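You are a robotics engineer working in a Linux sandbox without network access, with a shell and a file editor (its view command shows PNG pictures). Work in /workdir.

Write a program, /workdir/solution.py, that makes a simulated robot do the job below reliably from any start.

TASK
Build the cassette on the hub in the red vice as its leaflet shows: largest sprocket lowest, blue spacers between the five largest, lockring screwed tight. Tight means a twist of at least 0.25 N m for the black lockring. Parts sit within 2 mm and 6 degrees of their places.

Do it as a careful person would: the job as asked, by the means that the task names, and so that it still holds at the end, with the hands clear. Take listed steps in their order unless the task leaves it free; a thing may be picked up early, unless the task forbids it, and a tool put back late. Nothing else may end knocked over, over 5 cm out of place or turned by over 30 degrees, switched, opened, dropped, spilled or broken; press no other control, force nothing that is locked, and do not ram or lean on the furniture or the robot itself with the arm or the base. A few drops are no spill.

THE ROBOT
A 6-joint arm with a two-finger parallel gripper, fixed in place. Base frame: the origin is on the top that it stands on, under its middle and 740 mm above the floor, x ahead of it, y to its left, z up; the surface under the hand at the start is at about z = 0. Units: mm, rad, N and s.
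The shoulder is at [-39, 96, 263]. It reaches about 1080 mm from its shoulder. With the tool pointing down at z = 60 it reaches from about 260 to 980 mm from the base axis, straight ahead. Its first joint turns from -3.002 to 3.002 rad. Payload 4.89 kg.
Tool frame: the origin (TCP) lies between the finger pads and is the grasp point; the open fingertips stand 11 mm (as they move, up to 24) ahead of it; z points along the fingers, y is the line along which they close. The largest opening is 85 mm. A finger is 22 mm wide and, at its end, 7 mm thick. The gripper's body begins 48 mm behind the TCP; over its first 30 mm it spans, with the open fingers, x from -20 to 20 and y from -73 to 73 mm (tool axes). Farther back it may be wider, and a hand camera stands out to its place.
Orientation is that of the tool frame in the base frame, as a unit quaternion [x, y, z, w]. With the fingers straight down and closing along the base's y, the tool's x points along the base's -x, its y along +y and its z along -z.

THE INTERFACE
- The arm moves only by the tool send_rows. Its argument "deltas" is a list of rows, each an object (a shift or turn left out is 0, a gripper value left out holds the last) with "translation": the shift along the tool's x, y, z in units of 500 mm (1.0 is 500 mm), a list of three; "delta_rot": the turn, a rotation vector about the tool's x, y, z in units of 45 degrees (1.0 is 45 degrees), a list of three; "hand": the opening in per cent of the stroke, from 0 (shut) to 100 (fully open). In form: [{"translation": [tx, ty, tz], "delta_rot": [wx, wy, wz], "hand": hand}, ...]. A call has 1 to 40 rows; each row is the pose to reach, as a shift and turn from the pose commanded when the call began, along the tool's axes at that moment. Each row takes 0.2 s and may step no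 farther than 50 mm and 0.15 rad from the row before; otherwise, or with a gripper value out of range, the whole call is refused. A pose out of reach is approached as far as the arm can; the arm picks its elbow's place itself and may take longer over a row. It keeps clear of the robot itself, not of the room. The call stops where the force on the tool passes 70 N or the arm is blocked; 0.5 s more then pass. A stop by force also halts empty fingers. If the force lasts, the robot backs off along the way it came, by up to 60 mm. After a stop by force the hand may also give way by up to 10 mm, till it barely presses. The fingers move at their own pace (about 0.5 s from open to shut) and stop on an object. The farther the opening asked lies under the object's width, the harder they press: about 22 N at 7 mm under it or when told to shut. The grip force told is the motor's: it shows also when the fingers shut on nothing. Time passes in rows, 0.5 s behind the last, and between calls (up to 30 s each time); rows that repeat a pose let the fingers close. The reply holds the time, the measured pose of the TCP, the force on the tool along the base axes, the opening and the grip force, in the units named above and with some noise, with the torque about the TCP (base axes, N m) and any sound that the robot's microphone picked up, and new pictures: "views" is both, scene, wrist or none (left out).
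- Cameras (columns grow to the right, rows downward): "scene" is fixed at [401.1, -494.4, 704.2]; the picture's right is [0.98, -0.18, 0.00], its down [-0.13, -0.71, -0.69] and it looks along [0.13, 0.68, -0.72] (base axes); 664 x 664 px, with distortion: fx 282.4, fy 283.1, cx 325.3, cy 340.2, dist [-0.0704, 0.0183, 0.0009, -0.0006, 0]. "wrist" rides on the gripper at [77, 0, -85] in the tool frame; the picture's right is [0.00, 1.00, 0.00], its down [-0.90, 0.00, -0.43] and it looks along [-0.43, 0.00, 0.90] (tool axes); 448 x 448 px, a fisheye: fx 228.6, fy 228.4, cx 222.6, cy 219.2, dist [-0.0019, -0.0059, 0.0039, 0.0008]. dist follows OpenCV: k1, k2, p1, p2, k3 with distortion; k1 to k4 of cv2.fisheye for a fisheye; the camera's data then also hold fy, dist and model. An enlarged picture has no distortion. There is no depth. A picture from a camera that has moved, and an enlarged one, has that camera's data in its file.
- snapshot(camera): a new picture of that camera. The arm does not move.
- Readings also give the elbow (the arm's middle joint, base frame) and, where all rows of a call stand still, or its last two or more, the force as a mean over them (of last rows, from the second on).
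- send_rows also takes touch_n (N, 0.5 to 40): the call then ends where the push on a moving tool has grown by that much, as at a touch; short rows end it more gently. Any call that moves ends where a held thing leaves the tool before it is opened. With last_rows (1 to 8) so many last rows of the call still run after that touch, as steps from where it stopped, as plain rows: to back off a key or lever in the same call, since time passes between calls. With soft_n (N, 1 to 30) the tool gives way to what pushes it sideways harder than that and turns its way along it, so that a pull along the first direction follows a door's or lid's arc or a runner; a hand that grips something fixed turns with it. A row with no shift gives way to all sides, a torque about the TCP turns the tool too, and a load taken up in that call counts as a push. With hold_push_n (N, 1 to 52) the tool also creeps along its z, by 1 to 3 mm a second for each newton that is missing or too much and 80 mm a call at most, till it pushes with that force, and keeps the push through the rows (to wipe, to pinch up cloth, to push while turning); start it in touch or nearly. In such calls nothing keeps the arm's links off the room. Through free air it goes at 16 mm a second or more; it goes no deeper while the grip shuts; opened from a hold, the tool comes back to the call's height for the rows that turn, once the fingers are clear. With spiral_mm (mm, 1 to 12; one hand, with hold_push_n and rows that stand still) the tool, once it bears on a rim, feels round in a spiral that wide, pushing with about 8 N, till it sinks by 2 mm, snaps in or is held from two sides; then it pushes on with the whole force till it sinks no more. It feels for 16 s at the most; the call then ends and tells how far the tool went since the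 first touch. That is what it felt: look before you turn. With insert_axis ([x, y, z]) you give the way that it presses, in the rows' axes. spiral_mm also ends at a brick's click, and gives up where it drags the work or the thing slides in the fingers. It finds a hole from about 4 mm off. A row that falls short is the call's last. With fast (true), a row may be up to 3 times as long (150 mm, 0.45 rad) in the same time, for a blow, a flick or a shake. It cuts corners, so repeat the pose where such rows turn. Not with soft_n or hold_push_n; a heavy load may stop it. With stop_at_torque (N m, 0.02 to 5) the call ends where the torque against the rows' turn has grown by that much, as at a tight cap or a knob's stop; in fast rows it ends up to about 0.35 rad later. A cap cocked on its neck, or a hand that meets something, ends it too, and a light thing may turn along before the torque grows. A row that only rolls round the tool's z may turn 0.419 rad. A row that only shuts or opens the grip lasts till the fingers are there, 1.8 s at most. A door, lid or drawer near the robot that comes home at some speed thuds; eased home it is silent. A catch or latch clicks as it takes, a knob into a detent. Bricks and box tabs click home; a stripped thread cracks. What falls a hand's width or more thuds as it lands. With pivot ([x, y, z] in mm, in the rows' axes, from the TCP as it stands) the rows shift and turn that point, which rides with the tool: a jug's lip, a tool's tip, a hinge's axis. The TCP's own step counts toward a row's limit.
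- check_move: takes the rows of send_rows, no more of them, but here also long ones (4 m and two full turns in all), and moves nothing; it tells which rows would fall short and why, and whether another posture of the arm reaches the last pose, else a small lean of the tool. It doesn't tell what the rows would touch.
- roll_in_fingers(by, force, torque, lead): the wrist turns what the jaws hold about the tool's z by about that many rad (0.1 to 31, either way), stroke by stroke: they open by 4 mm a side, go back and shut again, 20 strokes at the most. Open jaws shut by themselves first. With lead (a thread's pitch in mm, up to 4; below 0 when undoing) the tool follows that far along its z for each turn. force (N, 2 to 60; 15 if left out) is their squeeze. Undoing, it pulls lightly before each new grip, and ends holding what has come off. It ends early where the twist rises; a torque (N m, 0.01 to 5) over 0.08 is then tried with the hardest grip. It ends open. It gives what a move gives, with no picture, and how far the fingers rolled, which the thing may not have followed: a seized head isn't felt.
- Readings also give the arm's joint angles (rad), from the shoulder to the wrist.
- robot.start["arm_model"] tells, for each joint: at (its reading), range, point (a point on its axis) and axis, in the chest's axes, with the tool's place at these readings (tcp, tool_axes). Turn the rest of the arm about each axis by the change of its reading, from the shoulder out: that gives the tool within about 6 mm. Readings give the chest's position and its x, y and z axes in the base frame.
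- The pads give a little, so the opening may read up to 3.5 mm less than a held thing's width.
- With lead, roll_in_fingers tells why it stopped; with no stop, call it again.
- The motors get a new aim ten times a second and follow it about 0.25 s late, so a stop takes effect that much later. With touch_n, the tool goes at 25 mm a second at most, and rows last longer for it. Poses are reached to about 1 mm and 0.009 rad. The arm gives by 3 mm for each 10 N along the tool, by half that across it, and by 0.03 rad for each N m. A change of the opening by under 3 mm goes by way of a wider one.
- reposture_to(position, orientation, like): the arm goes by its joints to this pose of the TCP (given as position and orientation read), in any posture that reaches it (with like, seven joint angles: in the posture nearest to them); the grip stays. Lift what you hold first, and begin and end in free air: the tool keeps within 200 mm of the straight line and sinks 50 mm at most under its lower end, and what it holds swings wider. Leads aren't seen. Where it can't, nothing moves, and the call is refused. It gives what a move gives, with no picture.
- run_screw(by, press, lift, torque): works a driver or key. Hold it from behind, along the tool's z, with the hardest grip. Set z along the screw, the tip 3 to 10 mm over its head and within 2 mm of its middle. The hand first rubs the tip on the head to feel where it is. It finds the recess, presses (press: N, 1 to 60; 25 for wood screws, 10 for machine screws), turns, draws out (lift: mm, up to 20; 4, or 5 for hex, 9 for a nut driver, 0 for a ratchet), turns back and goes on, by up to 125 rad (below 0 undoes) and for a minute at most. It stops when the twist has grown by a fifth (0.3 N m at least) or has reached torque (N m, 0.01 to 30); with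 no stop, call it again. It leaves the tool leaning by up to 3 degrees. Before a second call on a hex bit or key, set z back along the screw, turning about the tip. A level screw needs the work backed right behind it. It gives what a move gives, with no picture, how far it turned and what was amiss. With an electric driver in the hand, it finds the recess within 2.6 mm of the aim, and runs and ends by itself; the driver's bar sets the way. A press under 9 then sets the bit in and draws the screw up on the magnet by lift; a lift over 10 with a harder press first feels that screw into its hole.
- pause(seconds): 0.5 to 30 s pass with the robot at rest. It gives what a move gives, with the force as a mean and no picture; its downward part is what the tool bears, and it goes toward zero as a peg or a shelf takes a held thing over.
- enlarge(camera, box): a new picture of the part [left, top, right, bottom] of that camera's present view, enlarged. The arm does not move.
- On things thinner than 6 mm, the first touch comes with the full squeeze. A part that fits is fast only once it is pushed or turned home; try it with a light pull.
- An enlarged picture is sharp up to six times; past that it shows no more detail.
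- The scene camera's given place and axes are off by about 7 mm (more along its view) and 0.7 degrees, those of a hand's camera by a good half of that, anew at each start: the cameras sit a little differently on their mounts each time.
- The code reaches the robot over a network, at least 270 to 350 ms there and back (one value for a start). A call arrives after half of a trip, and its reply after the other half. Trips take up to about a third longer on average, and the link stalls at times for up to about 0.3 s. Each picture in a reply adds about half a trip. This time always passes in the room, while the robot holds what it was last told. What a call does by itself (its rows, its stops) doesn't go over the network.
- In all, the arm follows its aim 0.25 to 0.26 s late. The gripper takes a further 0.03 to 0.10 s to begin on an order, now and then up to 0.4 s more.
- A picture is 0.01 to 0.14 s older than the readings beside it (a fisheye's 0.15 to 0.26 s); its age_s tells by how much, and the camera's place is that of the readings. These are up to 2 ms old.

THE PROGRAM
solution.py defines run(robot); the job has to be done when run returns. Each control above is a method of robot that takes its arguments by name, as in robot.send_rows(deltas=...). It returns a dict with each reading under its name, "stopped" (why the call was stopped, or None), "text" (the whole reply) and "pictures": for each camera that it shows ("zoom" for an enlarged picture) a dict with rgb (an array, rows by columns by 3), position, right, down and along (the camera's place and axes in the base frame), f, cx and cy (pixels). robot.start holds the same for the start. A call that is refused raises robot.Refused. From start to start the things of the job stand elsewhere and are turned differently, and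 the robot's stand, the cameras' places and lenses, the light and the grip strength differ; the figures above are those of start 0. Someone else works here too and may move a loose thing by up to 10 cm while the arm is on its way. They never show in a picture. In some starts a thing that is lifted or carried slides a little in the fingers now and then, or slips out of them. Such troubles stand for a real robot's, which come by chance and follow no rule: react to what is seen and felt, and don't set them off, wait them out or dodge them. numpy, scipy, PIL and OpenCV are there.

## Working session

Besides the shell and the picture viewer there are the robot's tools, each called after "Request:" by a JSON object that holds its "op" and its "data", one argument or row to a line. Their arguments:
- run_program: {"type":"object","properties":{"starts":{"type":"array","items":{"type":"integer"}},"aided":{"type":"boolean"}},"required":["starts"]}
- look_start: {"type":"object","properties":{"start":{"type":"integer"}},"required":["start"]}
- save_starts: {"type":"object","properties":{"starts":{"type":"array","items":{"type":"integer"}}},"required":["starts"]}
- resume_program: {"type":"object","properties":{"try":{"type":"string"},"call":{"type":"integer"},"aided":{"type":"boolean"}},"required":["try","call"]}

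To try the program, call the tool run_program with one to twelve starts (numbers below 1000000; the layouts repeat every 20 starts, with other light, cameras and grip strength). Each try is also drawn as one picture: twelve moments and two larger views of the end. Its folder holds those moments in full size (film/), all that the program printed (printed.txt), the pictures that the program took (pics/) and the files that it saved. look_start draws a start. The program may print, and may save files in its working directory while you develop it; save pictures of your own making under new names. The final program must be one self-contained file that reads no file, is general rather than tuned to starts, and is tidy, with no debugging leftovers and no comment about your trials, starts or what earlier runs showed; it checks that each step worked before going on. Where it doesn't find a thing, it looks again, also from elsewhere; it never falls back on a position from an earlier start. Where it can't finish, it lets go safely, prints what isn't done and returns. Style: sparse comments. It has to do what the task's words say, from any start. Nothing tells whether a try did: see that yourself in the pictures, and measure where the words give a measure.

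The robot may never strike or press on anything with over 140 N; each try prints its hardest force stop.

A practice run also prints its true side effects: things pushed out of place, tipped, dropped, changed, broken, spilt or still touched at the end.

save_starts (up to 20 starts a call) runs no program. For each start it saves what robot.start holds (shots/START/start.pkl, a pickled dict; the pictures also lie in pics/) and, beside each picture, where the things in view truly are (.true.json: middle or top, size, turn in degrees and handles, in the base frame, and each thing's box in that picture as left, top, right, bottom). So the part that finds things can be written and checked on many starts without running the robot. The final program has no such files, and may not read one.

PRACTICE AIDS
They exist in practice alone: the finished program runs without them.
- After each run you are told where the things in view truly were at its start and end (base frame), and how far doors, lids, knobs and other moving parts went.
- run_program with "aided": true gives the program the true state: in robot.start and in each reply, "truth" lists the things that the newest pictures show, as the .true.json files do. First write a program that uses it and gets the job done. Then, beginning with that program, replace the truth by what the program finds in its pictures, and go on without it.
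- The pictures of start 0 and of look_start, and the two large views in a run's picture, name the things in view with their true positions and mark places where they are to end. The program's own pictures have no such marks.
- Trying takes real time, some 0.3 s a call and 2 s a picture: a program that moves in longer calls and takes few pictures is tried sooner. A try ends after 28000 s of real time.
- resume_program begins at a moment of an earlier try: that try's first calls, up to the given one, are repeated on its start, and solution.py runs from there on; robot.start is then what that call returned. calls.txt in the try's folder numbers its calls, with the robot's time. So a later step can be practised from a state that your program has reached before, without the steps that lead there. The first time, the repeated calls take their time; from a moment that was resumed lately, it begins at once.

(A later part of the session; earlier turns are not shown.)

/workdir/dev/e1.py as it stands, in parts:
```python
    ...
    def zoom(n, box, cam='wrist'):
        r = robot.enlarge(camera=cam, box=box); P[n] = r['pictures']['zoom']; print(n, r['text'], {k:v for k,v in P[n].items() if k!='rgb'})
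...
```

Request:
{"op": "run_program", "data": {
  "starts": [18,105,108,85,76,35,5012,5013,5014,5017,5019,5027]
}}

```text
start 18: the program ran to its end; ended at 577 s after 284 calls; force stops 0; side effects: none; picture: runs/054_start18/film.png
truly, at the start (base frame, mm): eighteen-tooth sprocket middle [371.0, 121.0, 15.0], turned 15.0 degrees; sprocket spacer middle [650.0, 197.0, 15.0], turned -8.0 degrees; seventeen-tooth sprocket middle [344.0, 223.0, 15.0], turned 15.0 degrees; sprocket spacer middle [715.0, 42.0, 15.0], turned -8.0 degrees; sixteen-tooth sprocket middle [318.0, 323.0, 15.0], turned 15.0 degrees; sprocket spacer middle [725.0, 116.0, 15.0], turned -8.0 degrees; fifteen-tooth sprocket middle [467.0, 147.0, 15.0], turned 15.0 degrees; sprocket spacer middle [735.0, 190.0, 15.0], turned -8.0 degrees; fourteen-tooth sprocket middle [441.0, 248.0, 15.0], turned 15.0 degrees; thirteen-tooth sprocket middle [415.0, 348.0, 16.0], turned 15.0 degrees; twelve-tooth sprocket middle [632.0, 63.0, 16.0], turned -8.0 degrees; black lockring middle [692.0, 307.0, 7.0], turned -32.0 degrees; leaflet middle [550.0, 526.0, 133.0], turned -1.0 degrees; sprocket rest middle [392.0, 236.0, 7.0], turned 15.0 degrees; ball ring middle [180.0, 348.0, 8.0], turned 0.0 degrees; gear ring middle [180.0, 258.0, 15.0], turned 0.0 degrees
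truly, at the end (base frame, mm): eighteen-tooth sprocket middle [550.0, 258.0, 119.0], turned -2.0 degrees; seventeen-tooth sprocket middle [550.0, 258.0, 124.0], turned 0.0 degrees; sixteen-tooth sprocket middle [550.0, 258.0, 129.0], turned 0.0 degrees; fifteen-tooth sprocket middle [550.0, 258.0, 134.0], turned 0.0 degrees; fourteen-tooth sprocket middle [550.0, 257.0, 139.0], turned -1.0 degrees; thirteen-tooth sprocket middle [550.0, 258.0, 142.0], turned -1.0 degrees; twelve-tooth sprocket middle [550.0, 258.0, 147.0], turned 0.0 degrees; black lockring middle [550.0, 258.0, 150.0], turned -143.0 degrees; sprocket rest middle [392.0, 236.0, 7.0], turned 15.0 degrees; spacer rest middle [683.0, 122.0, 7.0], turned -8.0 degrees; leaflet middle [550.0, 526.0, 133.0], turned -1.0 degrees; valve core box middle [885.0, 173.0, 12.0], turned -5.0 degrees; gear ring middle [180.0, 258.0, 15.0], turned 0.0 degrees; ball ring middle [180.0, 348.0, 8.0], turned 0.0 degrees; planet cage middle [180.0, 168.0, 14.0], turned 0.0 degrees; puncture kit middle [890.0, 73.0, 11.0], turned 86.0 degrees
The cassette is built and its lockring is tight.

start 105: the program ran to its end; ended at 644 s after 305 calls; force stops 0; side effects: none; picture: runs/054_start105/film.png
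truly, at the start (base frame, mm): eighteen-tooth sprocket middle [338.0, 154.0, 15.0], turned -2.0 degrees; sprocket spacer middle [727.0, 274.0, 15.0], turned -35.0 degrees; seventeen-tooth sprocket middle [342.0, 259.0, 15.0], turned -2.0 degrees; sprocket spacer middle [714.0, 106.0, 15.0], turned -35.0 degrees; sixteen-tooth sprocket middle [345.0, 362.0, 15.0], turned -2.0 degrees; sprocket spacer middle [757.0, 167.0, 15.0], turned -35.0 degrees; fifteen-tooth sprocket middle [438.0, 151.0, 15.0], turned -2.0 degrees; sprocket spacer middle [800.0, 229.0, 15.0], turned -35.0 degrees; fourteen-tooth sprocket middle [442.0, 256.0, 15.0], turned -2.0 degrees; thirteen-tooth sprocket middle [445.0, 359.0, 16.0], turned -2.0 degrees; twelve-tooth sprocket middle [650.0, 163.0, 16.0], turned -35.0 degrees; black lockring middle [685.0, 399.0, 7.0], turned 33.0 degrees; ball ring middle [180.0, 348.0, 8.0], turned 0.0 degrees; gear ring middle [180.0, 258.0, 15.0], turned 0.0 degrees; sprocket rest middle [392.0, 258.0, 7.0], turned -2.0 degrees; leaflet middle [521.0, 547.0, 133.0], turned 0.0 degrees
truly, at the end (base frame, mm): eighteen-tooth sprocket middle [550.0, 257.0, 119.0], turned 0.0 degrees; seventeen-tooth sprocket middle [550.0, 257.0, 124.0], turned -1.0 degrees; sixteen-tooth sprocket middle [550.0, 258.0, 129.0], turned -1.0 degrees; fifteen-tooth sprocket middle [550.0, 258.0, 134.0], turned 0.0 degrees; fourteen-tooth sprocket middle [550.0, 258.0, 139.0], turned -1.0 degrees; thirteen-tooth sprocket middle [550.0, 258.0, 142.0], turned 1.0 degrees; twelve-tooth sprocket middle [550.0, 258.0, 147.0], turned 0.0 degrees; black lockring middle [550.0, 258.0, 150.0], turned -79.0 degrees; sprocket rest middle [392.0, 258.0, 7.0], turned -2.0 degrees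; spacer rest middle [722.0, 192.0, 7.0], turned -35.0 degrees; leaflet middle [521.0, 547.0, 133.0], turned 0.0 degrees; valve core box middle [885.0, 173.0, 12.0], turned -5.0 degrees; gear ring middle [180.0, 258.0, 15.0], turned 0.0 degrees; ball ring middle [180.0, 348.0, 8.0], turned 0.0 degrees; planet cage middle [180.0, 168.0, 14.0], turned 0.0 degrees; puncture kit middle [890.0, 73.0, 11.0], turned 86.0 degrees
Trying the lockring again: the fingers did not get hold of it.
The cassette is built and its lockring is tight.

start 108: the program ran to its end; ended at 590 s after 281 calls; force stops 0; side effects: none; picture: runs/054_start108/film.png
truly, at the start (base frame, mm): eighteen-tooth sprocket middle [432.0, 26.0, 15.0], turned 27.0 degrees; sprocket spacer middle [747.0, 268.0, 16.0], turned -16.0 degrees; seventeen-tooth sprocket middle [384.0, 120.0, 15.0], turned 27.0 degrees; sprocket spacer middle [790.0, 106.0, 16.0], turned -16.0 degrees; sixteen-tooth sprocket middle [337.0, 212.0, 15.0], turned 27.0 degrees; sprocket spacer middle [810.0, 178.0, 16.0], turned -16.0 degrees; fifteen-tooth sprocket middle [521.0, 72.0, 15.0], turned 27.0 degrees; sprocket spacer middle [831.0, 250.0, 16.0], turned -16.0 degrees; fourteen-tooth sprocket middle [473.0, 165.0, 15.0], turned 27.0 degrees; thirteen-tooth sprocket middle [426.0, 257.0, 16.0], turned 27.0 degrees; twelve-tooth sprocket middle [711.0, 138.0, 16.0], turned -16.0 degrees; black lockring middle [718.0, 358.0, 7.0], turned 15.0 degrees; ball ring middle [230.0, 348.0, 8.0], turned 0.0 degrees; gear ring middle [230.0, 258.0, 15.0], turned 0.0 degrees; large ball cage middle [135.0, 383.0, 3.0], turned 0.0 degrees; leaflet middle [25.0, 542.0, 133.0], turned 0.0 degrees
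truly, at the end (base frame, mm): eighteen-tooth sprocket middle [600.0, 258.0, 119.0], turned 0.0 degrees; seventeen-tooth sprocket middle [600.0, 258.0, 124.0], turned -2.0 degrees; sixteen-tooth sprocket middle [600.0, 258.0, 129.0], turned -1.0 degrees; fifteen-tooth sprocket middle [600.0, 258.0, 134.0], turned 0.0 degrees; fourteen-tooth sprocket middle [600.0, 258.0, 139.0], turned 0.0 degrees; thirteen-tooth sprocket middle [600.0, 257.0, 142.0], turned 1.0 degrees; twelve-tooth sprocket middle [600.0, 258.0, 147.0], turned 0.0 degrees; black lockring middle [600.0, 258.0, 150.0], turned -90.0 degrees; spacer rest middle [769.0, 190.0, 7.0], turned -16.0 degrees; sprocket rest middle [429.0, 143.0, 7.0], turned 27.0 degrees; leaflet middle [700.0, 535.0, 133.0], turned 5.0 degrees; valve core box middle [935.0, 173.0, 12.0], turned -5.0 degrees; gear ring middle [230.0, 258.0, 15.0], turned 0.0 degrees; ball ring middle [230.0, 348.0, 8.0], turned 0.0 degrees; planet cage middle [230.0, 168.0, 14.0], turned 0.0 degrees; puncture kit middle [940.0, 73.0, 11.0], turned 86.0 degrees
The cassette is built and its lockring is tight.

start 85: the program ran to its end; ended at 567 s after 282 calls; force stops 0; side effects: none; picture: runs/054_start85/film.png
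truly, at the start (base frame, mm): eighteen-tooth sprocket middle [338.0, 154.0, 15.0], turned -2.0 degrees; sprocket spacer middle [727.0, 274.0, 15.0], turned -35.0 degrees; seventeen-tooth sprocket middle [342.0, 259.0, 15.0], turned -2.0 degrees; sprocket spacer middle [714.0, 106.0, 15.0], turned -35.0 degrees; sixteen-tooth sprocket middle [345.0, 362.0, 15.0], turned -2.0 degrees; sprocket spacer middle [757.0, 168.0, 15.0], turned -35.0 degrees; fifteen-tooth sprocket middle [438.0, 151.0, 15.0], turned -2.0 degrees; sprocket spacer middle [800.0, 229.0, 15.0], turned -35.0 degrees; fourteen-tooth sprocket middle [441.0, 256.0, 15.0], turned -2.0 degrees; thirteen-tooth sprocket middle [445.0, 359.0, 16.0], turned -2.0 degrees; twelve-tooth sprocket middle [650.0, 163.0, 16.0], turned -35.0 degrees; black lockring middle [685.0, 399.0, 7.0], turned 33.0 degrees; sprocket rest middle [391.0, 258.0, 7.0], turned -2.0 degrees; leaflet middle [521.0, 547.0, 133.0], turned 0.0 degrees
truly, at the end (base frame, mm): eighteen-tooth sprocket middle [550.0, 258.0, 119.0], turned 0.0 degrees; seventeen-tooth sprocket middle [550.0, 258.0, 124.0], turned 0.0 degrees; sixteen-tooth sprocket middle [550.0, 258.0, 129.0], turned 0.0 degrees; fifteen-tooth sprocket middle [550.0, 258.0, 134.0], turned 0.0 degrees; fourteen-tooth sprocket middle [550.0, 258.0, 139.0], turned 1.0 degrees; thirteen-tooth sprocket middle [550.0, 258.0, 142.0], turned 0.0 degrees; twelve-tooth sprocket middle [550.0, 258.0, 147.0], turned 0.0 degrees; black lockring middle [550.0, 258.0, 150.0], turned 147.0 degrees; sprocket rest middle [391.0, 258.0, 7.0], turned -2.0 degrees; spacer rest middle [722.0, 192.0, 7.0], turned -35.0 degrees; leaflet middle [521.0, 547.0, 133.0], turned 0.0 degrees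; valve core box middle [885.0, 173.0, 12.0], turned -5.0 degrees; gear ring middle [180.0, 258.0, 15.0], turned 0.0 degrees; ball ring middle [180.0, 348.0, 8.0], turned 0.0 degrees; planet cage middle [180.0, 168.0, 14.0], turned 0.0 degrees; puncture kit middle [890.0, 73.0, 11.0], turned 86.0 degrees
The cassette is built and its lockring is tight.

start 76: the program ran to its end; ended at 619 s after 288 calls; force stops 0; side effects: none; picture: runs/054_start76/film.png
truly, at the start (base frame, mm): eighteen-tooth sprocket middle [281.0, 400.0, 15.0], turned 64.0 degrees; sprocket spacer middle [351.0, 703.0, 15.0], turned 52.0 degrees; seventeen-tooth sprocket middle [187.0, 446.0, 15.0], turned 64.0 degrees; sprocket spacer middle [518.0, 681.0, 15.0], turned 52.0 degrees; sixteen-tooth sprocket middle [94.0, 491.0, 15.0], turned 64.0 degrees; sprocket spacer middle [459.0, 727.0, 15.0], turned 52.0 degrees; fifteen-tooth sprocket middle [325.0, 490.0, 15.0], turned 64.0 degrees; sprocket spacer middle [399.0, 773.0, 15.0], turned 52.0 degrees; fourteen-tooth sprocket middle [230.0, 536.0, 15.0], turned 64.0 degrees; thirteen-tooth sprocket middle [138.0, 581.0, 16.0], turned 64.0 degrees; twelve-tooth sprocket middle [458.0, 620.0, 16.0], turned 52.0 degrees; black lockring middle [276.0, 778.0, 7.0], turned 63.0 degrees; ball ring middle [-48.0, 444.0, 8.0], turned 45.0 degrees; leaflet middle [-330.0, 436.0, 133.0], turned 45.0 degrees; large ball cage middle [-140.0, 402.0, 3.0], turned 45.0 degrees; gear ring middle [15.0, 380.0, 15.0], turned 45.0 degrees
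truly, at the end (base frame, mm): eighteen-tooth sprocket middle [277.0, 642.0, 119.0], turned 45.0 degrees; seventeen-tooth sprocket middle [277.0, 642.0, 124.0], turned 44.0 degrees; sixteen-tooth sprocket middle [277.0, 642.0, 129.0], turned 45.0 degrees; fifteen-tooth sprocket middle [277.0, 642.0, 134.0], turned 44.0 degrees; fourteen-tooth sprocket middle [277.0, 642.0, 139.0], turned 45.0 degrees; thirteen-tooth sprocket middle [277.0, 642.0, 142.0], turned 45.0 degrees; twelve-tooth sprocket middle [277.0, 642.0, 147.0], turned 43.0 degrees; black lockring middle [277.0, 642.0, 150.0], turned -68.0 degrees; spacer rest middle [433.0, 694.0, 7.0], turned 52.0 degrees; sprocket rest middle [209.0, 491.0, 7.0], turned 64.0 degrees; leaflet middle [105.0, 879.0, 133.0], turned 46.0 degrees; valve core box middle [574.0, 819.0, 12.0], turned 40.0 degrees; gear ring middle [15.0, 380.0, 15.0], turned 45.0 degrees; ball ring middle [-48.0, 444.0, 8.0], turned 45.0 degrees; planet cage middle [79.0, 317.0, 14.0], turned 45.0 degrees; puncture kit middle [648.0, 752.0, 11.0], turned 131.0 degrees
The cassette is built and its lockring is tight.

start 35: the program ran to its end; ended at 577 s after 279 calls; force stops 0; side effects: none; picture: runs/054_start35/film.png
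truly, at the start (base frame, mm): eighteen-tooth sprocket middle [396.0, 96.0, 15.0], turned 11.0 degrees; sprocket spacer middle [719.0, 292.0, 16.0], turned -7.0 degrees; seventeen-tooth sprocket middle [375.0, 199.0, 15.0], turned 11.0 degrees; sprocket spacer middle [787.0, 138.0, 16.0], turned -7.0 degrees; sixteen-tooth sprocket middle [354.0, 300.0, 15.0], turned 11.0 degrees; sprocket spacer middle [796.0, 212.0, 16.0], turned -7.0 degrees; fifteen-tooth sprocket middle [494.0, 116.0, 15.0], turned 11.0 degrees; sprocket spacer middle [804.0, 287.0, 16.0], turned -7.0 degrees; fourteen-tooth sprocket middle [473.0, 219.0, 15.0], turned 11.0 degrees; thirteen-tooth sprocket middle [452.0, 320.0, 16.0], turned 11.0 degrees; twelve-tooth sprocket middle [704.0, 158.0, 16.0], turned -7.0 degrees; black lockring middle [679.0, 380.0, 7.0], turned 9.0 degrees; sprocket rest middle [424.0, 209.0, 7.0], turned 11.0 degrees; gear ring middle [230.0, 258.0, 15.0], turned 0.0 degrees; ball ring middle [230.0, 348.0, 8.0], turned 0.0 degrees; leaflet middle [556.0, 541.0, 133.0], turned 0.0 degrees
truly, at the end (base frame, mm): eighteen-tooth sprocket middle [600.0, 258.0, 119.0], turned 0.0 degrees; seventeen-tooth sprocket middle [600.0, 258.0, 124.0], turned 0.0 degrees; sixteen-tooth sprocket middle [600.0, 258.0, 129.0], turned 0.0 degrees; fifteen-tooth sprocket middle [600.0, 258.0, 134.0], turned -1.0 degrees; fourteen-tooth sprocket middle [600.0, 258.0, 139.0], turned 0.0 degrees; thirteen-tooth sprocket middle [600.0, 258.0, 142.0], turned 0.0 degrees; twelve-tooth sprocket middle [600.0, 258.0, 147.0], turned 0.0 degrees; black lockring middle [600.0, 258.0, 150.0], turned -145.0 degrees; spacer rest middle [753.0, 217.0, 7.0], turned -7.0 degrees; sprocket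 rest middle [424.0, 209.0, 7.0], turned 11.0 degrees; leaflet middle [556.0, 541.0, 133.0], turned 0.0 degrees; valve core box middle [935.0, 173.0, 12.0], turned -5.0 degrees; gear ring middle [230.0, 258.0, 15.0], turned 0.0 degrees; ball ring middle [230.0, 348.0, 8.0], turned 0.0 degrees; planet cage middle [230.0, 168.0, 14.0], turned 0.0 degrees; puncture kit middle [940.0, 73.0, 11.0], turned 86.0 degrees
The cassette is built and its lockring is tight.

start 5012: the program ran to its end; ended at 570 s after 282 calls; force stops 0; side effects: none; picture: runs/054_start5012/film.png
truly, at the start (base frame, mm): eighteen-tooth sprocket middle [282.0, 417.0, 15.0], turned 56.0 degrees; sprocket spacer middle [400.0, 680.0, 15.0], turned 32.0 degrees; seventeen-tooth sprocket middle [195.0, 475.0, 15.0], turned 56.0 degrees; sprocket spacer middle [550.0, 603.0, 15.0], turned 32.0 degrees; sixteen-tooth sprocket middle [110.0, 533.0, 15.0], turned 56.0 degrees; sprocket spacer middle [510.0, 667.0, 15.0], turned 32.0 degrees; fifteen-tooth sprocket middle [338.0, 500.0, 15.0], turned 56.0 degrees; sprocket spacer middle [470.0, 730.0, 15.0], turned 32.0 degrees; fourteen-tooth sprocket middle [251.0, 558.0, 15.0], turned 56.0 degrees; thirteen-tooth sprocket middle [166.0, 616.0, 16.0], turned 56.0 degrees; twelve-tooth sprocket middle [473.0, 566.0, 16.0], turned 32.0 degrees; black lockring middle [353.0, 751.0, 7.0], turned 70.0 degrees; leaflet middle [-330.0, 436.0, 133.0], turned 45.0 degrees; ball ring middle [-48.0, 444.0, 8.0], turned 45.0 degrees; large ball cage middle [-140.0, 402.0, 3.0], turned 45.0 degrees; sliding clutch middle [-87.0, 349.0, 4.0], turned 45.0 degrees
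truly, at the end (base frame, mm): eighteen-tooth sprocket middle [277.0, 642.0, 119.0], turned 45.0 degrees; seventeen-tooth sprocket middle [277.0, 642.0, 124.0], turned 45.0 degrees; sixteen-tooth sprocket middle [277.0, 642.0, 129.0], turned 45.0 degrees; fifteen-tooth sprocket middle [277.0, 642.0, 134.0], turned 44.0 degrees; fourteen-tooth sprocket middle [277.0, 642.0, 139.0], turned 46.0 degrees; thirteen-tooth sprocket middle [277.0, 642.0, 142.0], turned 45.0 degrees; twelve-tooth sprocket middle [277.0, 642.0, 147.0], turned 45.0 degrees; black lockring middle [277.0, 642.0, 150.0], turned -33.0 degrees; sprocket rest middle [223.0, 517.0, 7.0], turned 56.0 degrees; spacer rest middle [474.0, 644.0, 7.0], turned 32.0 degrees; leaflet middle [62.0, 829.0, 133.0], turned 43.0 degrees; valve core box middle [574.0, 819.0, 12.0], turned 40.0 degrees; gear ring middle [15.0, 380.0, 15.0], turned 45.0 degrees; ball ring middle [-48.0, 444.0, 8.0], turned 45.0 degrees; planet cage middle [79.0, 317.0, 14.0], turned 45.0 degrees; puncture kit middle [648.0, 752.0, 11.0], turned 131.0 degrees
The lockring binds before it is down, so it is undone and started afresh.
The cassette is built and its lockring is tight.

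start 5013: the program ran to its end; ended at 551 s after 284 calls; force stops 0; side effects: none; picture: runs/054_start5013/film.png
truly, at the start (base frame, mm): eighteen-tooth sprocket middle [439.0, 63.0, 15.0], turned 15.0 degrees; sprocket spacer middle [810.0, 254.0, 15.0], turned -29.0 degrees; seventeen-tooth sprocket middle [411.0, 164.0, 15.0], turned 15.0 degrees; sprocket spacer middle [815.0, 86.0, 15.0], turned -29.0 degrees; sixteen-tooth sprocket middle [385.0, 264.0, 15.0], turned 15.0 degrees; sprocket spacer middle [851.0, 152.0, 15.0], turned -29.0 degrees; fifteen-tooth sprocket middle [535.0, 89.0, 15.0], turned 15.0 degrees; sprocket spacer middle [887.0, 218.0, 15.0], turned -29.0 degrees; fourteen-tooth sprocket middle [508.0, 190.0, 15.0], turned 15.0 degrees; thirteen-tooth sprocket middle [481.0, 290.0, 16.0], turned 15.0 degrees; twelve-tooth sprocket middle [745.0, 135.0, 16.0], turned -29.0 degrees; black lockring middle [877.0, 339.0, 7.0], turned 10.0 degrees; leaflet middle [568.0, 535.0, 133.0], turned -1.0 degrees; sprocket rest middle [460.0, 177.0, 7.0], turned 15.0 degrees; gear ring middle [280.0, 258.0, 15.0], turned 0.0 degrees; ball ring middle [280.0, 348.0, 8.0], turned 0.0 degrees
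truly, at the end (base frame, mm): eighteen-tooth sprocket middle [650.0, 258.0, 119.0], turned 0.0 degrees; seventeen-tooth sprocket middle [650.0, 257.0, 124.0], turned 0.0 degrees; sixteen-tooth sprocket middle [650.0, 257.0, 129.0], turned 0.0 degrees; fifteen-tooth sprocket middle [650.0, 258.0, 134.0], turned 0.0 degrees; fourteen-tooth sprocket middle [650.0, 258.0, 139.0], turned -1.0 degrees; thirteen-tooth sprocket middle [650.0, 258.0, 142.0], turned 0.0 degrees; twelve-tooth sprocket middle [650.0, 258.0, 147.0], turned 0.0 degrees; black lockring middle [650.0, 258.0, 150.0], turned -82.0 degrees; spacer rest middle [814.0, 172.0, 7.0], turned -29.0 degrees; sprocket rest middle [460.0, 177.0, 7.0], turned 15.0 degrees; leaflet middle [568.0, 535.0, 133.0], turned -1.0 degrees; valve core box middle [985.0, 173.0, 12.0], turned -5.0 degrees; gear ring middle [280.0, 258.0, 15.0], turned 0.0 degrees; ball ring middle [280.0, 348.0, 8.0], turned 0.0 degrees; planet cage middle [280.0, 168.0, 14.0], turned 0.0 degrees; puncture kit middle [990.0, 73.0, 11.0], turned 86.0 degrees
The cassette is built and its lockring is tight.

start 5014: the program ran to its end; ended at 615 s after 285 calls; force stops 0; side effects: none; picture: runs/054_start5014/film.png
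truly, at the start (base frame, mm): eighteen-tooth sprocket middle [357.0, 153.0, 15.0], turned -6.0 degrees; sprocket spacer middle [707.0, 296.0, 16.0], turned -21.0 degrees; seventeen-tooth sprocket middle [367.0, 258.0, 15.0], turned -6.0 degrees; sprocket spacer middle [736.0, 130.0, 16.0], turned -21.0 degrees; sixteen-tooth sprocket middle [377.0, 360.0, 15.0], turned -6.0 degrees; sprocket spacer middle [762.0, 200.0, 16.0], turned -21.0 degrees; fifteen-tooth sprocket middle [456.0, 143.0, 15.0], turned -6.0 degrees; sprocket spacer middle [789.0, 270.0, 16.0], turned -21.0 degrees; fourteen-tooth sprocket middle [467.0, 248.0, 15.0], turned -6.0 degrees; thirteen-tooth sprocket middle [477.0, 350.0, 16.0], turned -6.0 degrees; twelve-tooth sprocket middle [660.0, 170.0, 16.0], turned -21.0 degrees; black lockring middle [624.0, 393.0, 7.0], turned -112.0 degrees; ball ring middle [230.0, 348.0, 8.0], turned 0.0 degrees; gear ring middle [230.0, 258.0, 15.0], turned 0.0 degrees; sprocket rest middle [417.0, 253.0, 7.0], turned -6.0 degrees; sliding clutch middle [135.0, 308.0, 4.0], turned 0.0 degrees
truly, at the end (base frame, mm): eighteen-tooth sprocket middle [600.0, 258.0, 119.0], turned -1.0 degrees; seventeen-tooth sprocket middle [600.0, 258.0, 124.0], turned 0.0 degrees; sixteen-tooth sprocket middle [600.0, 257.0, 129.0], turned 0.0 degrees; fifteen-tooth sprocket middle [600.0, 258.0, 134.0], turned 0.0 degrees; fourteen-tooth sprocket middle [600.0, 258.0, 139.0], turned -1.0 degrees; thirteen-tooth sprocket middle [600.0, 258.0, 142.0], turned 0.0 degrees; twelve-tooth sprocket middle [600.0, 258.0, 147.0], turned -1.0 degrees; black lockring middle [600.0, 258.0, 150.0], turned 133.0 degrees; spacer rest middle [722.0, 215.0, 7.0], turned -21.0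 degrees; sprocket rest middle [417.0, 253.0, 7.0], turned -6.0 degrees; leaflet middle [617.0, 548.0, 133.0], turned 1.0 degrees; valve core box middle [935.0, 173.0, 12.0], turned -5.0 degrees; gear ring middle [230.0, 258.0, 15.0], turned 0.0 degrees; ball ring middle [230.0, 348.0, 8.0], turned 0.0 degrees; planet cage middle [230.0, 168.0, 14.0], turned 0.0 degrees; puncture kit middle [940.0, 73.0, 11.0], turned 86.0 degrees
The cassette is built and its lockring is tight.

start 5017: the program ran to its end; ended at 596 s after 286 calls; force stops 0; side effects: none; picture: runs/054_start5017/film.png
truly, at the start (base frame, mm): eighteen-tooth sprocket middle [393.0, 109.0, 15.0], turned 10.0 degrees; sprocket spacer middle [737.0, 225.0, 16.0], turned -19.0 degrees; seventeen-tooth sprocket middle [374.0, 213.0, 15.0], turned 10.0 degrees; sprocket spacer middle [770.0, 60.0, 16.0], turned -19.0 degrees; sixteen-tooth sprocket middle [356.0, 314.0, 15.0], turned 10.0 degrees; sprocket spacer middle [794.0, 131.0, 16.0], turned -19.0 degrees; fifteen-tooth sprocket middle [491.0, 127.0, 15.0], turned 10.0 degrees; sprocket spacer middle [819.0, 202.0, 16.0], turned -19.0 degrees; fourteen-tooth sprocket middle [473.0, 231.0, 15.0], turned 10.0 degrees; thirteen-tooth sprocket middle [454.0, 332.0, 16.0], turned 10.0 degrees; twelve-tooth sprocket middle [693.0, 98.0, 16.0], turned -19.0 degrees; black lockring middle [811.0, 368.0, 7.0], turned -30.0 degrees; ball ring middle [230.0, 348.0, 8.0], turned 0.0 degrees; leaflet middle [25.0, 542.0, 133.0], turned 0.0 degrees; large ball cage middle [135.0, 383.0, 3.0], turned 0.0 degrees; gear ring middle [230.0, 258.0, 15.0], turned 0.0 degrees
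truly, at the end (base frame, mm): eighteen-tooth sprocket middle [600.0, 258.0, 119.0], turned -1.0 degrees; seventeen-tooth sprocket middle [600.0, 258.0, 124.0], turned 0.0 degrees; sixteen-tooth sprocket middle [600.0, 258.0, 129.0], turned 0.0 degrees; fifteen-tooth sprocket middle [600.0, 258.0, 134.0], turned 0.0 degrees; fourteen-tooth sprocket middle [600.0, 258.0, 139.0], turned -1.0 degrees; thirteen-tooth sprocket middle [600.0, 258.0, 142.0], turned 0.0 degrees; twelve-tooth sprocket middle [600.0, 258.0, 147.0], turned -2.0 degrees; black lockring middle [600.0, 258.0, 150.0], turned -137.0 degrees; sprocket rest middle [423.0, 222.0, 7.0], turned 10.0 degrees; spacer rest middle [754.0, 145.0, 7.0], turned -19.0 degrees; leaflet middle [517.0, 543.0, 133.0], turned -1.0 degrees; valve core box middle [935.0, 173.0, 12.0], turned -5.0 degrees; gear ring middle [230.0, 258.0, 15.0], turned 0.0 degrees; ball ring middle [230.0, 348.0, 8.0], turned 0.0 degrees; planet cage middle [230.0, 168.0, 14.0], turned 0.0 degrees; puncture kit middle [940.0, 73.0, 11.0], turned 86.0 degrees
The cassette is built and its lockring is tight.

start 5019: the program ran to its end; ended at 580 s after 281 calls; force stops 0; side effects: none; picture: runs/054_start5019/film.png
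truly, at the start (base frame, mm): eighteen-tooth sprocket middle [178.0, 416.0, 15.0], turned 31.0 degrees; sprocket spacer middle [382.0, 666.0, 15.0], turned 65.0 degrees; seventeen-tooth sprocket middle [123.0, 505.0, 15.0], turned 31.0 degrees; sprocket spacer middle [550.0, 680.0, 15.0], turned 65.0 degrees; sixteen-tooth sprocket middle [70.0, 593.0, 15.0], turned 31.0 degrees; sprocket spacer middle [482.0, 713.0, 15.0], turned 65.0 degrees; fifteen-tooth sprocket middle [263.0, 468.0, 15.0], turned 31.0 degrees; sprocket spacer middle [414.0, 745.0, 15.0], turned 65.0 degrees; fourteen-tooth sprocket middle [209.0, 557.0, 15.0], turned 31.0 degrees; thirteen-tooth sprocket middle [155.0, 645.0, 16.0], turned 31.0 degrees; twelve-tooth sprocket middle [504.0, 608.0, 16.0], turned 65.0 degrees; black lockring middle [310.0, 870.0, 7.0], turned 57.0 degrees; sprocket rest middle [166.0, 531.0, 7.0], turned 31.0 degrees; leaflet middle [117.0, 883.0, 133.0], turned 45.0 degrees; ball ring middle [-49.0, 444.0, 8.0], turned 45.0 degrees; gear ring middle [15.0, 380.0, 15.0], turned 45.0 degrees
truly, at the end (base frame, mm): eighteen-tooth sprocket middle [276.0, 642.0, 119.0], turned 45.0 degrees; seventeen-tooth sprocket middle [277.0, 642.0, 124.0], turned 45.0 degrees; sixteen-tooth sprocket middle [277.0, 642.0, 129.0], turned 45.0 degrees; fifteen-tooth sprocket middle [277.0, 642.0, 134.0], turned 44.0 degrees; fourteen-tooth sprocket middle [276.0, 642.0, 139.0], turned 46.0 degrees; thirteen-tooth sprocket middle [277.0, 642.0, 142.0], turned 45.0 degrees; twelve-tooth sprocket middle [277.0, 642.0, 147.0], turned 45.0 degrees; black lockring middle [277.0, 642.0, 150.0], turned -104.0 degrees; sprocket rest middle [166.0, 531.0, 7.0], turned 31.0 degrees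; spacer rest middle [464.0, 674.0, 7.0], turned 65.0 degrees; leaflet middle [117.0, 883.0, 133.0], turned 45.0 degrees; valve core box middle [574.0, 819.0, 12.0], turned 40.0 degrees; gear ring middle [15.0, 380.0, 15.0], turned 45.0 degrees; ball ring middle [-49.0, 444.0, 8.0], turned 45.0 degrees; planet cage middle [79.0, 316.0, 14.0], turned 45.0 degrees; puncture kit middle [648.0, 751.0, 11.0], turned 131.0 degrees
The cassette is built and its lockring is tight.

start 5027: the program ran to its end; ended at 623 s after 303 calls; force stops 0; side effects: none; picture: runs/054_start5027/film.png
truly, at the start (base frame, mm): eighteen-tooth sprocket middle [365.0, 197.0, 15.0], turned 12.0 degrees; sprocket spacer middle [728.0, 318.0, 16.0], turned -18.0 degrees; seventeen-tooth sprocket middle [343.0, 300.0, 15.0], turned 12.0 degrees; sprocket spacer middle [763.0, 154.0, 16.0], turned -18.0 degrees; sixteen-tooth sprocket middle [322.0, 401.0, 15.0], turned 12.0 degrees; sprocket spacer middle [787.0, 225.0, 16.0], turned -18.0 degrees; fifteen-tooth sprocket middle [462.0, 218.0, 15.0], turned 12.0 degrees; sprocket spacer middle [810.0, 297.0, 16.0], turned -18.0 degrees; fourteen-tooth sprocket middle [441.0, 320.0, 15.0], turned 12.0 degrees; thirteen-tooth sprocket middle [420.0, 421.0, 16.0], turned 12.0 degrees; twelve-tooth sprocket middle [686.0, 190.0, 16.0], turned -18.0 degrees; black lockring middle [775.0, 435.0, 7.0], turned -6.0 degrees
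truly, at the end (base frame, mm): eighteen-tooth sprocket middle [600.0, 308.0, 119.0], turned -1.0 degrees; seventeen-tooth sprocket middle [600.0, 308.0, 124.0], turned -1.0 degrees; sixteen-tooth sprocket middle [600.0, 308.0, 129.0], turned 0.0 degrees; fifteen-tooth sprocket middle [600.0, 308.0, 134.0], turned 0.0 degrees; fourteen-tooth sprocket middle [600.0, 307.0, 139.0], turned 0.0 degrees; thirteen-tooth sprocket middle [600.0, 308.0, 142.0], turned 0.0 degrees; twelve-tooth sprocket middle [600.0, 308.0, 147.0], turned 0.0 degrees; black lockring middle [600.0, 308.0, 150.0], turned 169.0 degrees; spacer rest middle [746.0, 239.0, 7.0], turned -18.0 degrees; sprocket rest middle [392.0, 310.0, 7.0], turned 12.0 degrees; leaflet middle [597.0, 587.0, 133.0], turned -1.0 degrees; valve core box middle [935.0, 223.0, 12.0], turned -5.0 degrees; gear ring middle [230.0, 308.0, 15.0], turned 0.0 degrees; ball ring middle [230.0, 398.0, 8.0], turned 0.0 degrees; planet cage middle [230.0, 218.0, 14.0], turned 0.0 degrees; puncture kit middle [940.0, 123.0, 11.0], turned 86.0 degrees
Trying the 18-tooth sprocket again: it slipped out.
The cassette is built and its lockring is tight.
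```

```bash
cd /workdir; ls runs/054_start5012/film; tail -14 runs/054_start5012/calls.txt; python3 - <<'E'
import glob
from PIL import Image, ImageDraw
ss=[18,105,108,85,76,35,5012,5013,5014,5017,5019,5027]
W=330
im=Image.new('RGB',(W*4,W*3))
for i,s in enumerate(ss):
    f=sorted(glob.glob(f'/workdir/runs/054_start{s}/pics/*zoom.png'))[-1]
    t=Image.open(f).convert('RGB').resize((W,W)); ImageDraw.Draw(t).text((4,4),str(s),fill=(255,255,0)); im.paste(t,(i%4*W,i//4*W))
im.save('/workdir/tmp/a.png')
E
```

```text
00_0s.png
01_28s.png
02_55s.png
03_83s.png
04_108s.png
05_138s.png
06_175s.png
07_217s.png
08_273s.png
09_343s.png
10_424s.png
11_570s.png
269 489.4 s roll_in_fingers
270 489.8 s enlarge
271 492.7 s roll_in_fingers
272 494.5 s send_rows
273 494.8 s enlarge
274 496.3 s send_rows
275 497.5 s send_rows
276 536.7 s roll_in_fingers
277 537.0 s enlarge
278 538.9 s send_rows
279 540.1 s send_rows
280 568.1 s roll_in_fingers
281 568.5 s enlarge
282 569.9 s send_rows
```

View /workdir/tmp/a.png

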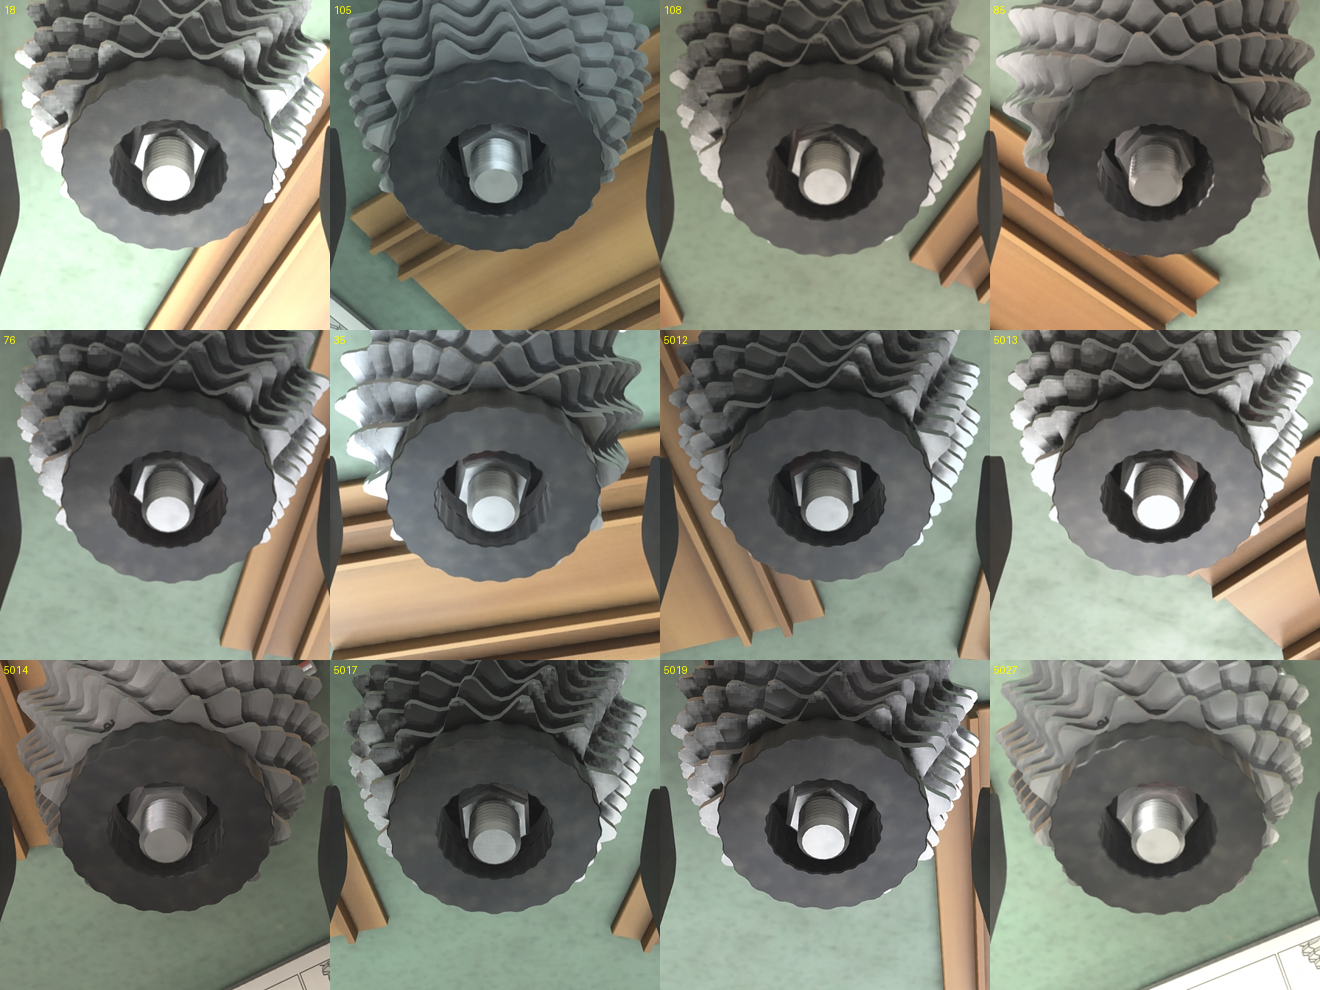

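View /workdir/runs/054_start5027/film.png

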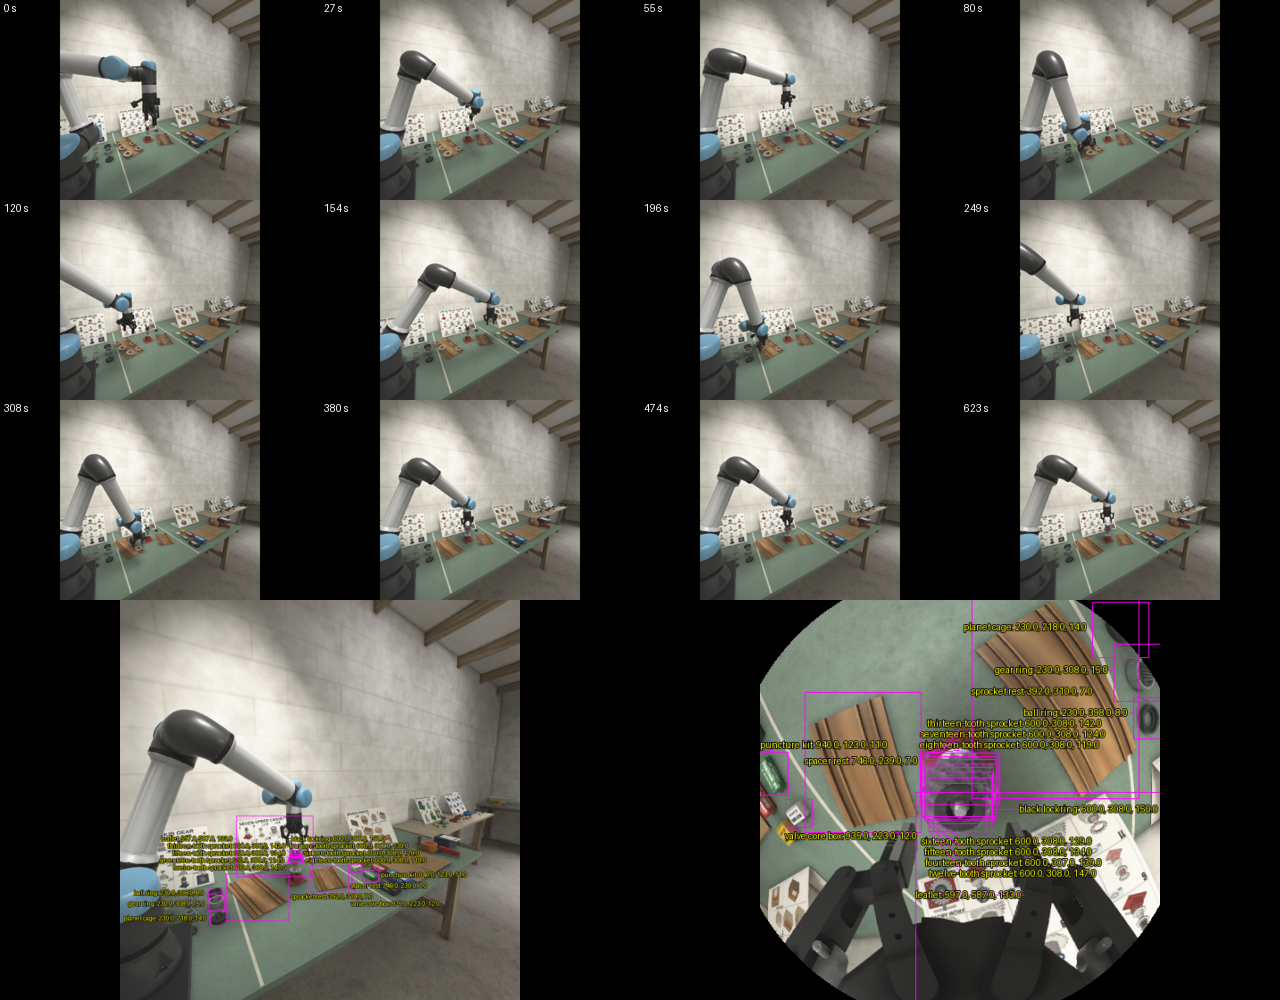

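```bash
cd /workdir && cmp solution.py runs/054_start5012/solution.py && echo "solution.py is the version that ran"; for s in 5012 5013 5019; do echo $s; grep -B1 roll_in runs/054_start$s/calls.txt | grep -v '^--' | tr '\n' ';'; echo; done; grep -n "#" solution.py | grep -v -- '-----' | cut -c1-140; python3 -m pyflakes solution.py 2>&1 | head -5
```

```text
solution.py is the version that ran
5012
268 436.8 s send_rows;269 489.4 s roll_in_fingers;270 489.8 s enlarge;271 492.7 s roll_in_fingers;275 497.5 s send_rows;276 536.7 s roll_in_fingers;279 540.1 s send_rows;280 568.1 s roll_in_fingers;
5013
273 425.2 s send_rows;274 473.9 s roll_in_fingers;277 477.7 s send_rows;278 518.2 s roll_in_fingers;281 522.0 s send_rows;282 548.9 s roll_in_fingers;
5019
270 456.0 s send_rows;271 506.2 s roll_in_fingers;274 509.5 s send_rows;275 549.8 s roll_in_fingers;278 553.1 s send_rows;279 578.1 s roll_in_fingers;
15:# The hub, with heights from the top of its splines.
18:VICE = [(0, 41, 34, 12), (0, 24, 26, 42), (40, 33, 12, 34)]  # bolts, jaws and handle: middle's y, half sizes, height
87:# An outline has a row per point: place, tangent, and the depth of the wall whose foot is seen instead.
122:    bite: float  # how far the fingertips reach below the top face
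517:STEEP, STEEP_BACK = 1.05, -0.8  # the leans at which the hand still clears the bench, camera up and camera down
518:NEAREST = 285.0  # any nearer to its first joint, and the arm leans back into the room behind it
846:            # Lugs are faint against another sprocket, so a turn by whole teeth needs a clearly better fit.
907:            # Upright fingers get deeper beside a thin part whose lower edge is on the ground.
917:        # What props up a tilted part lies under its higher half, so the fingers keep to the lower one.
963:        # The fingers reach farther as they shut, so close to the ground the open ones first feel for it.
990:            seen = part  # from here a leaning part may show more wall than face
1098:        # The wrist swings out sideways, away from the hub.
python3.13: No module named pyflakes
```

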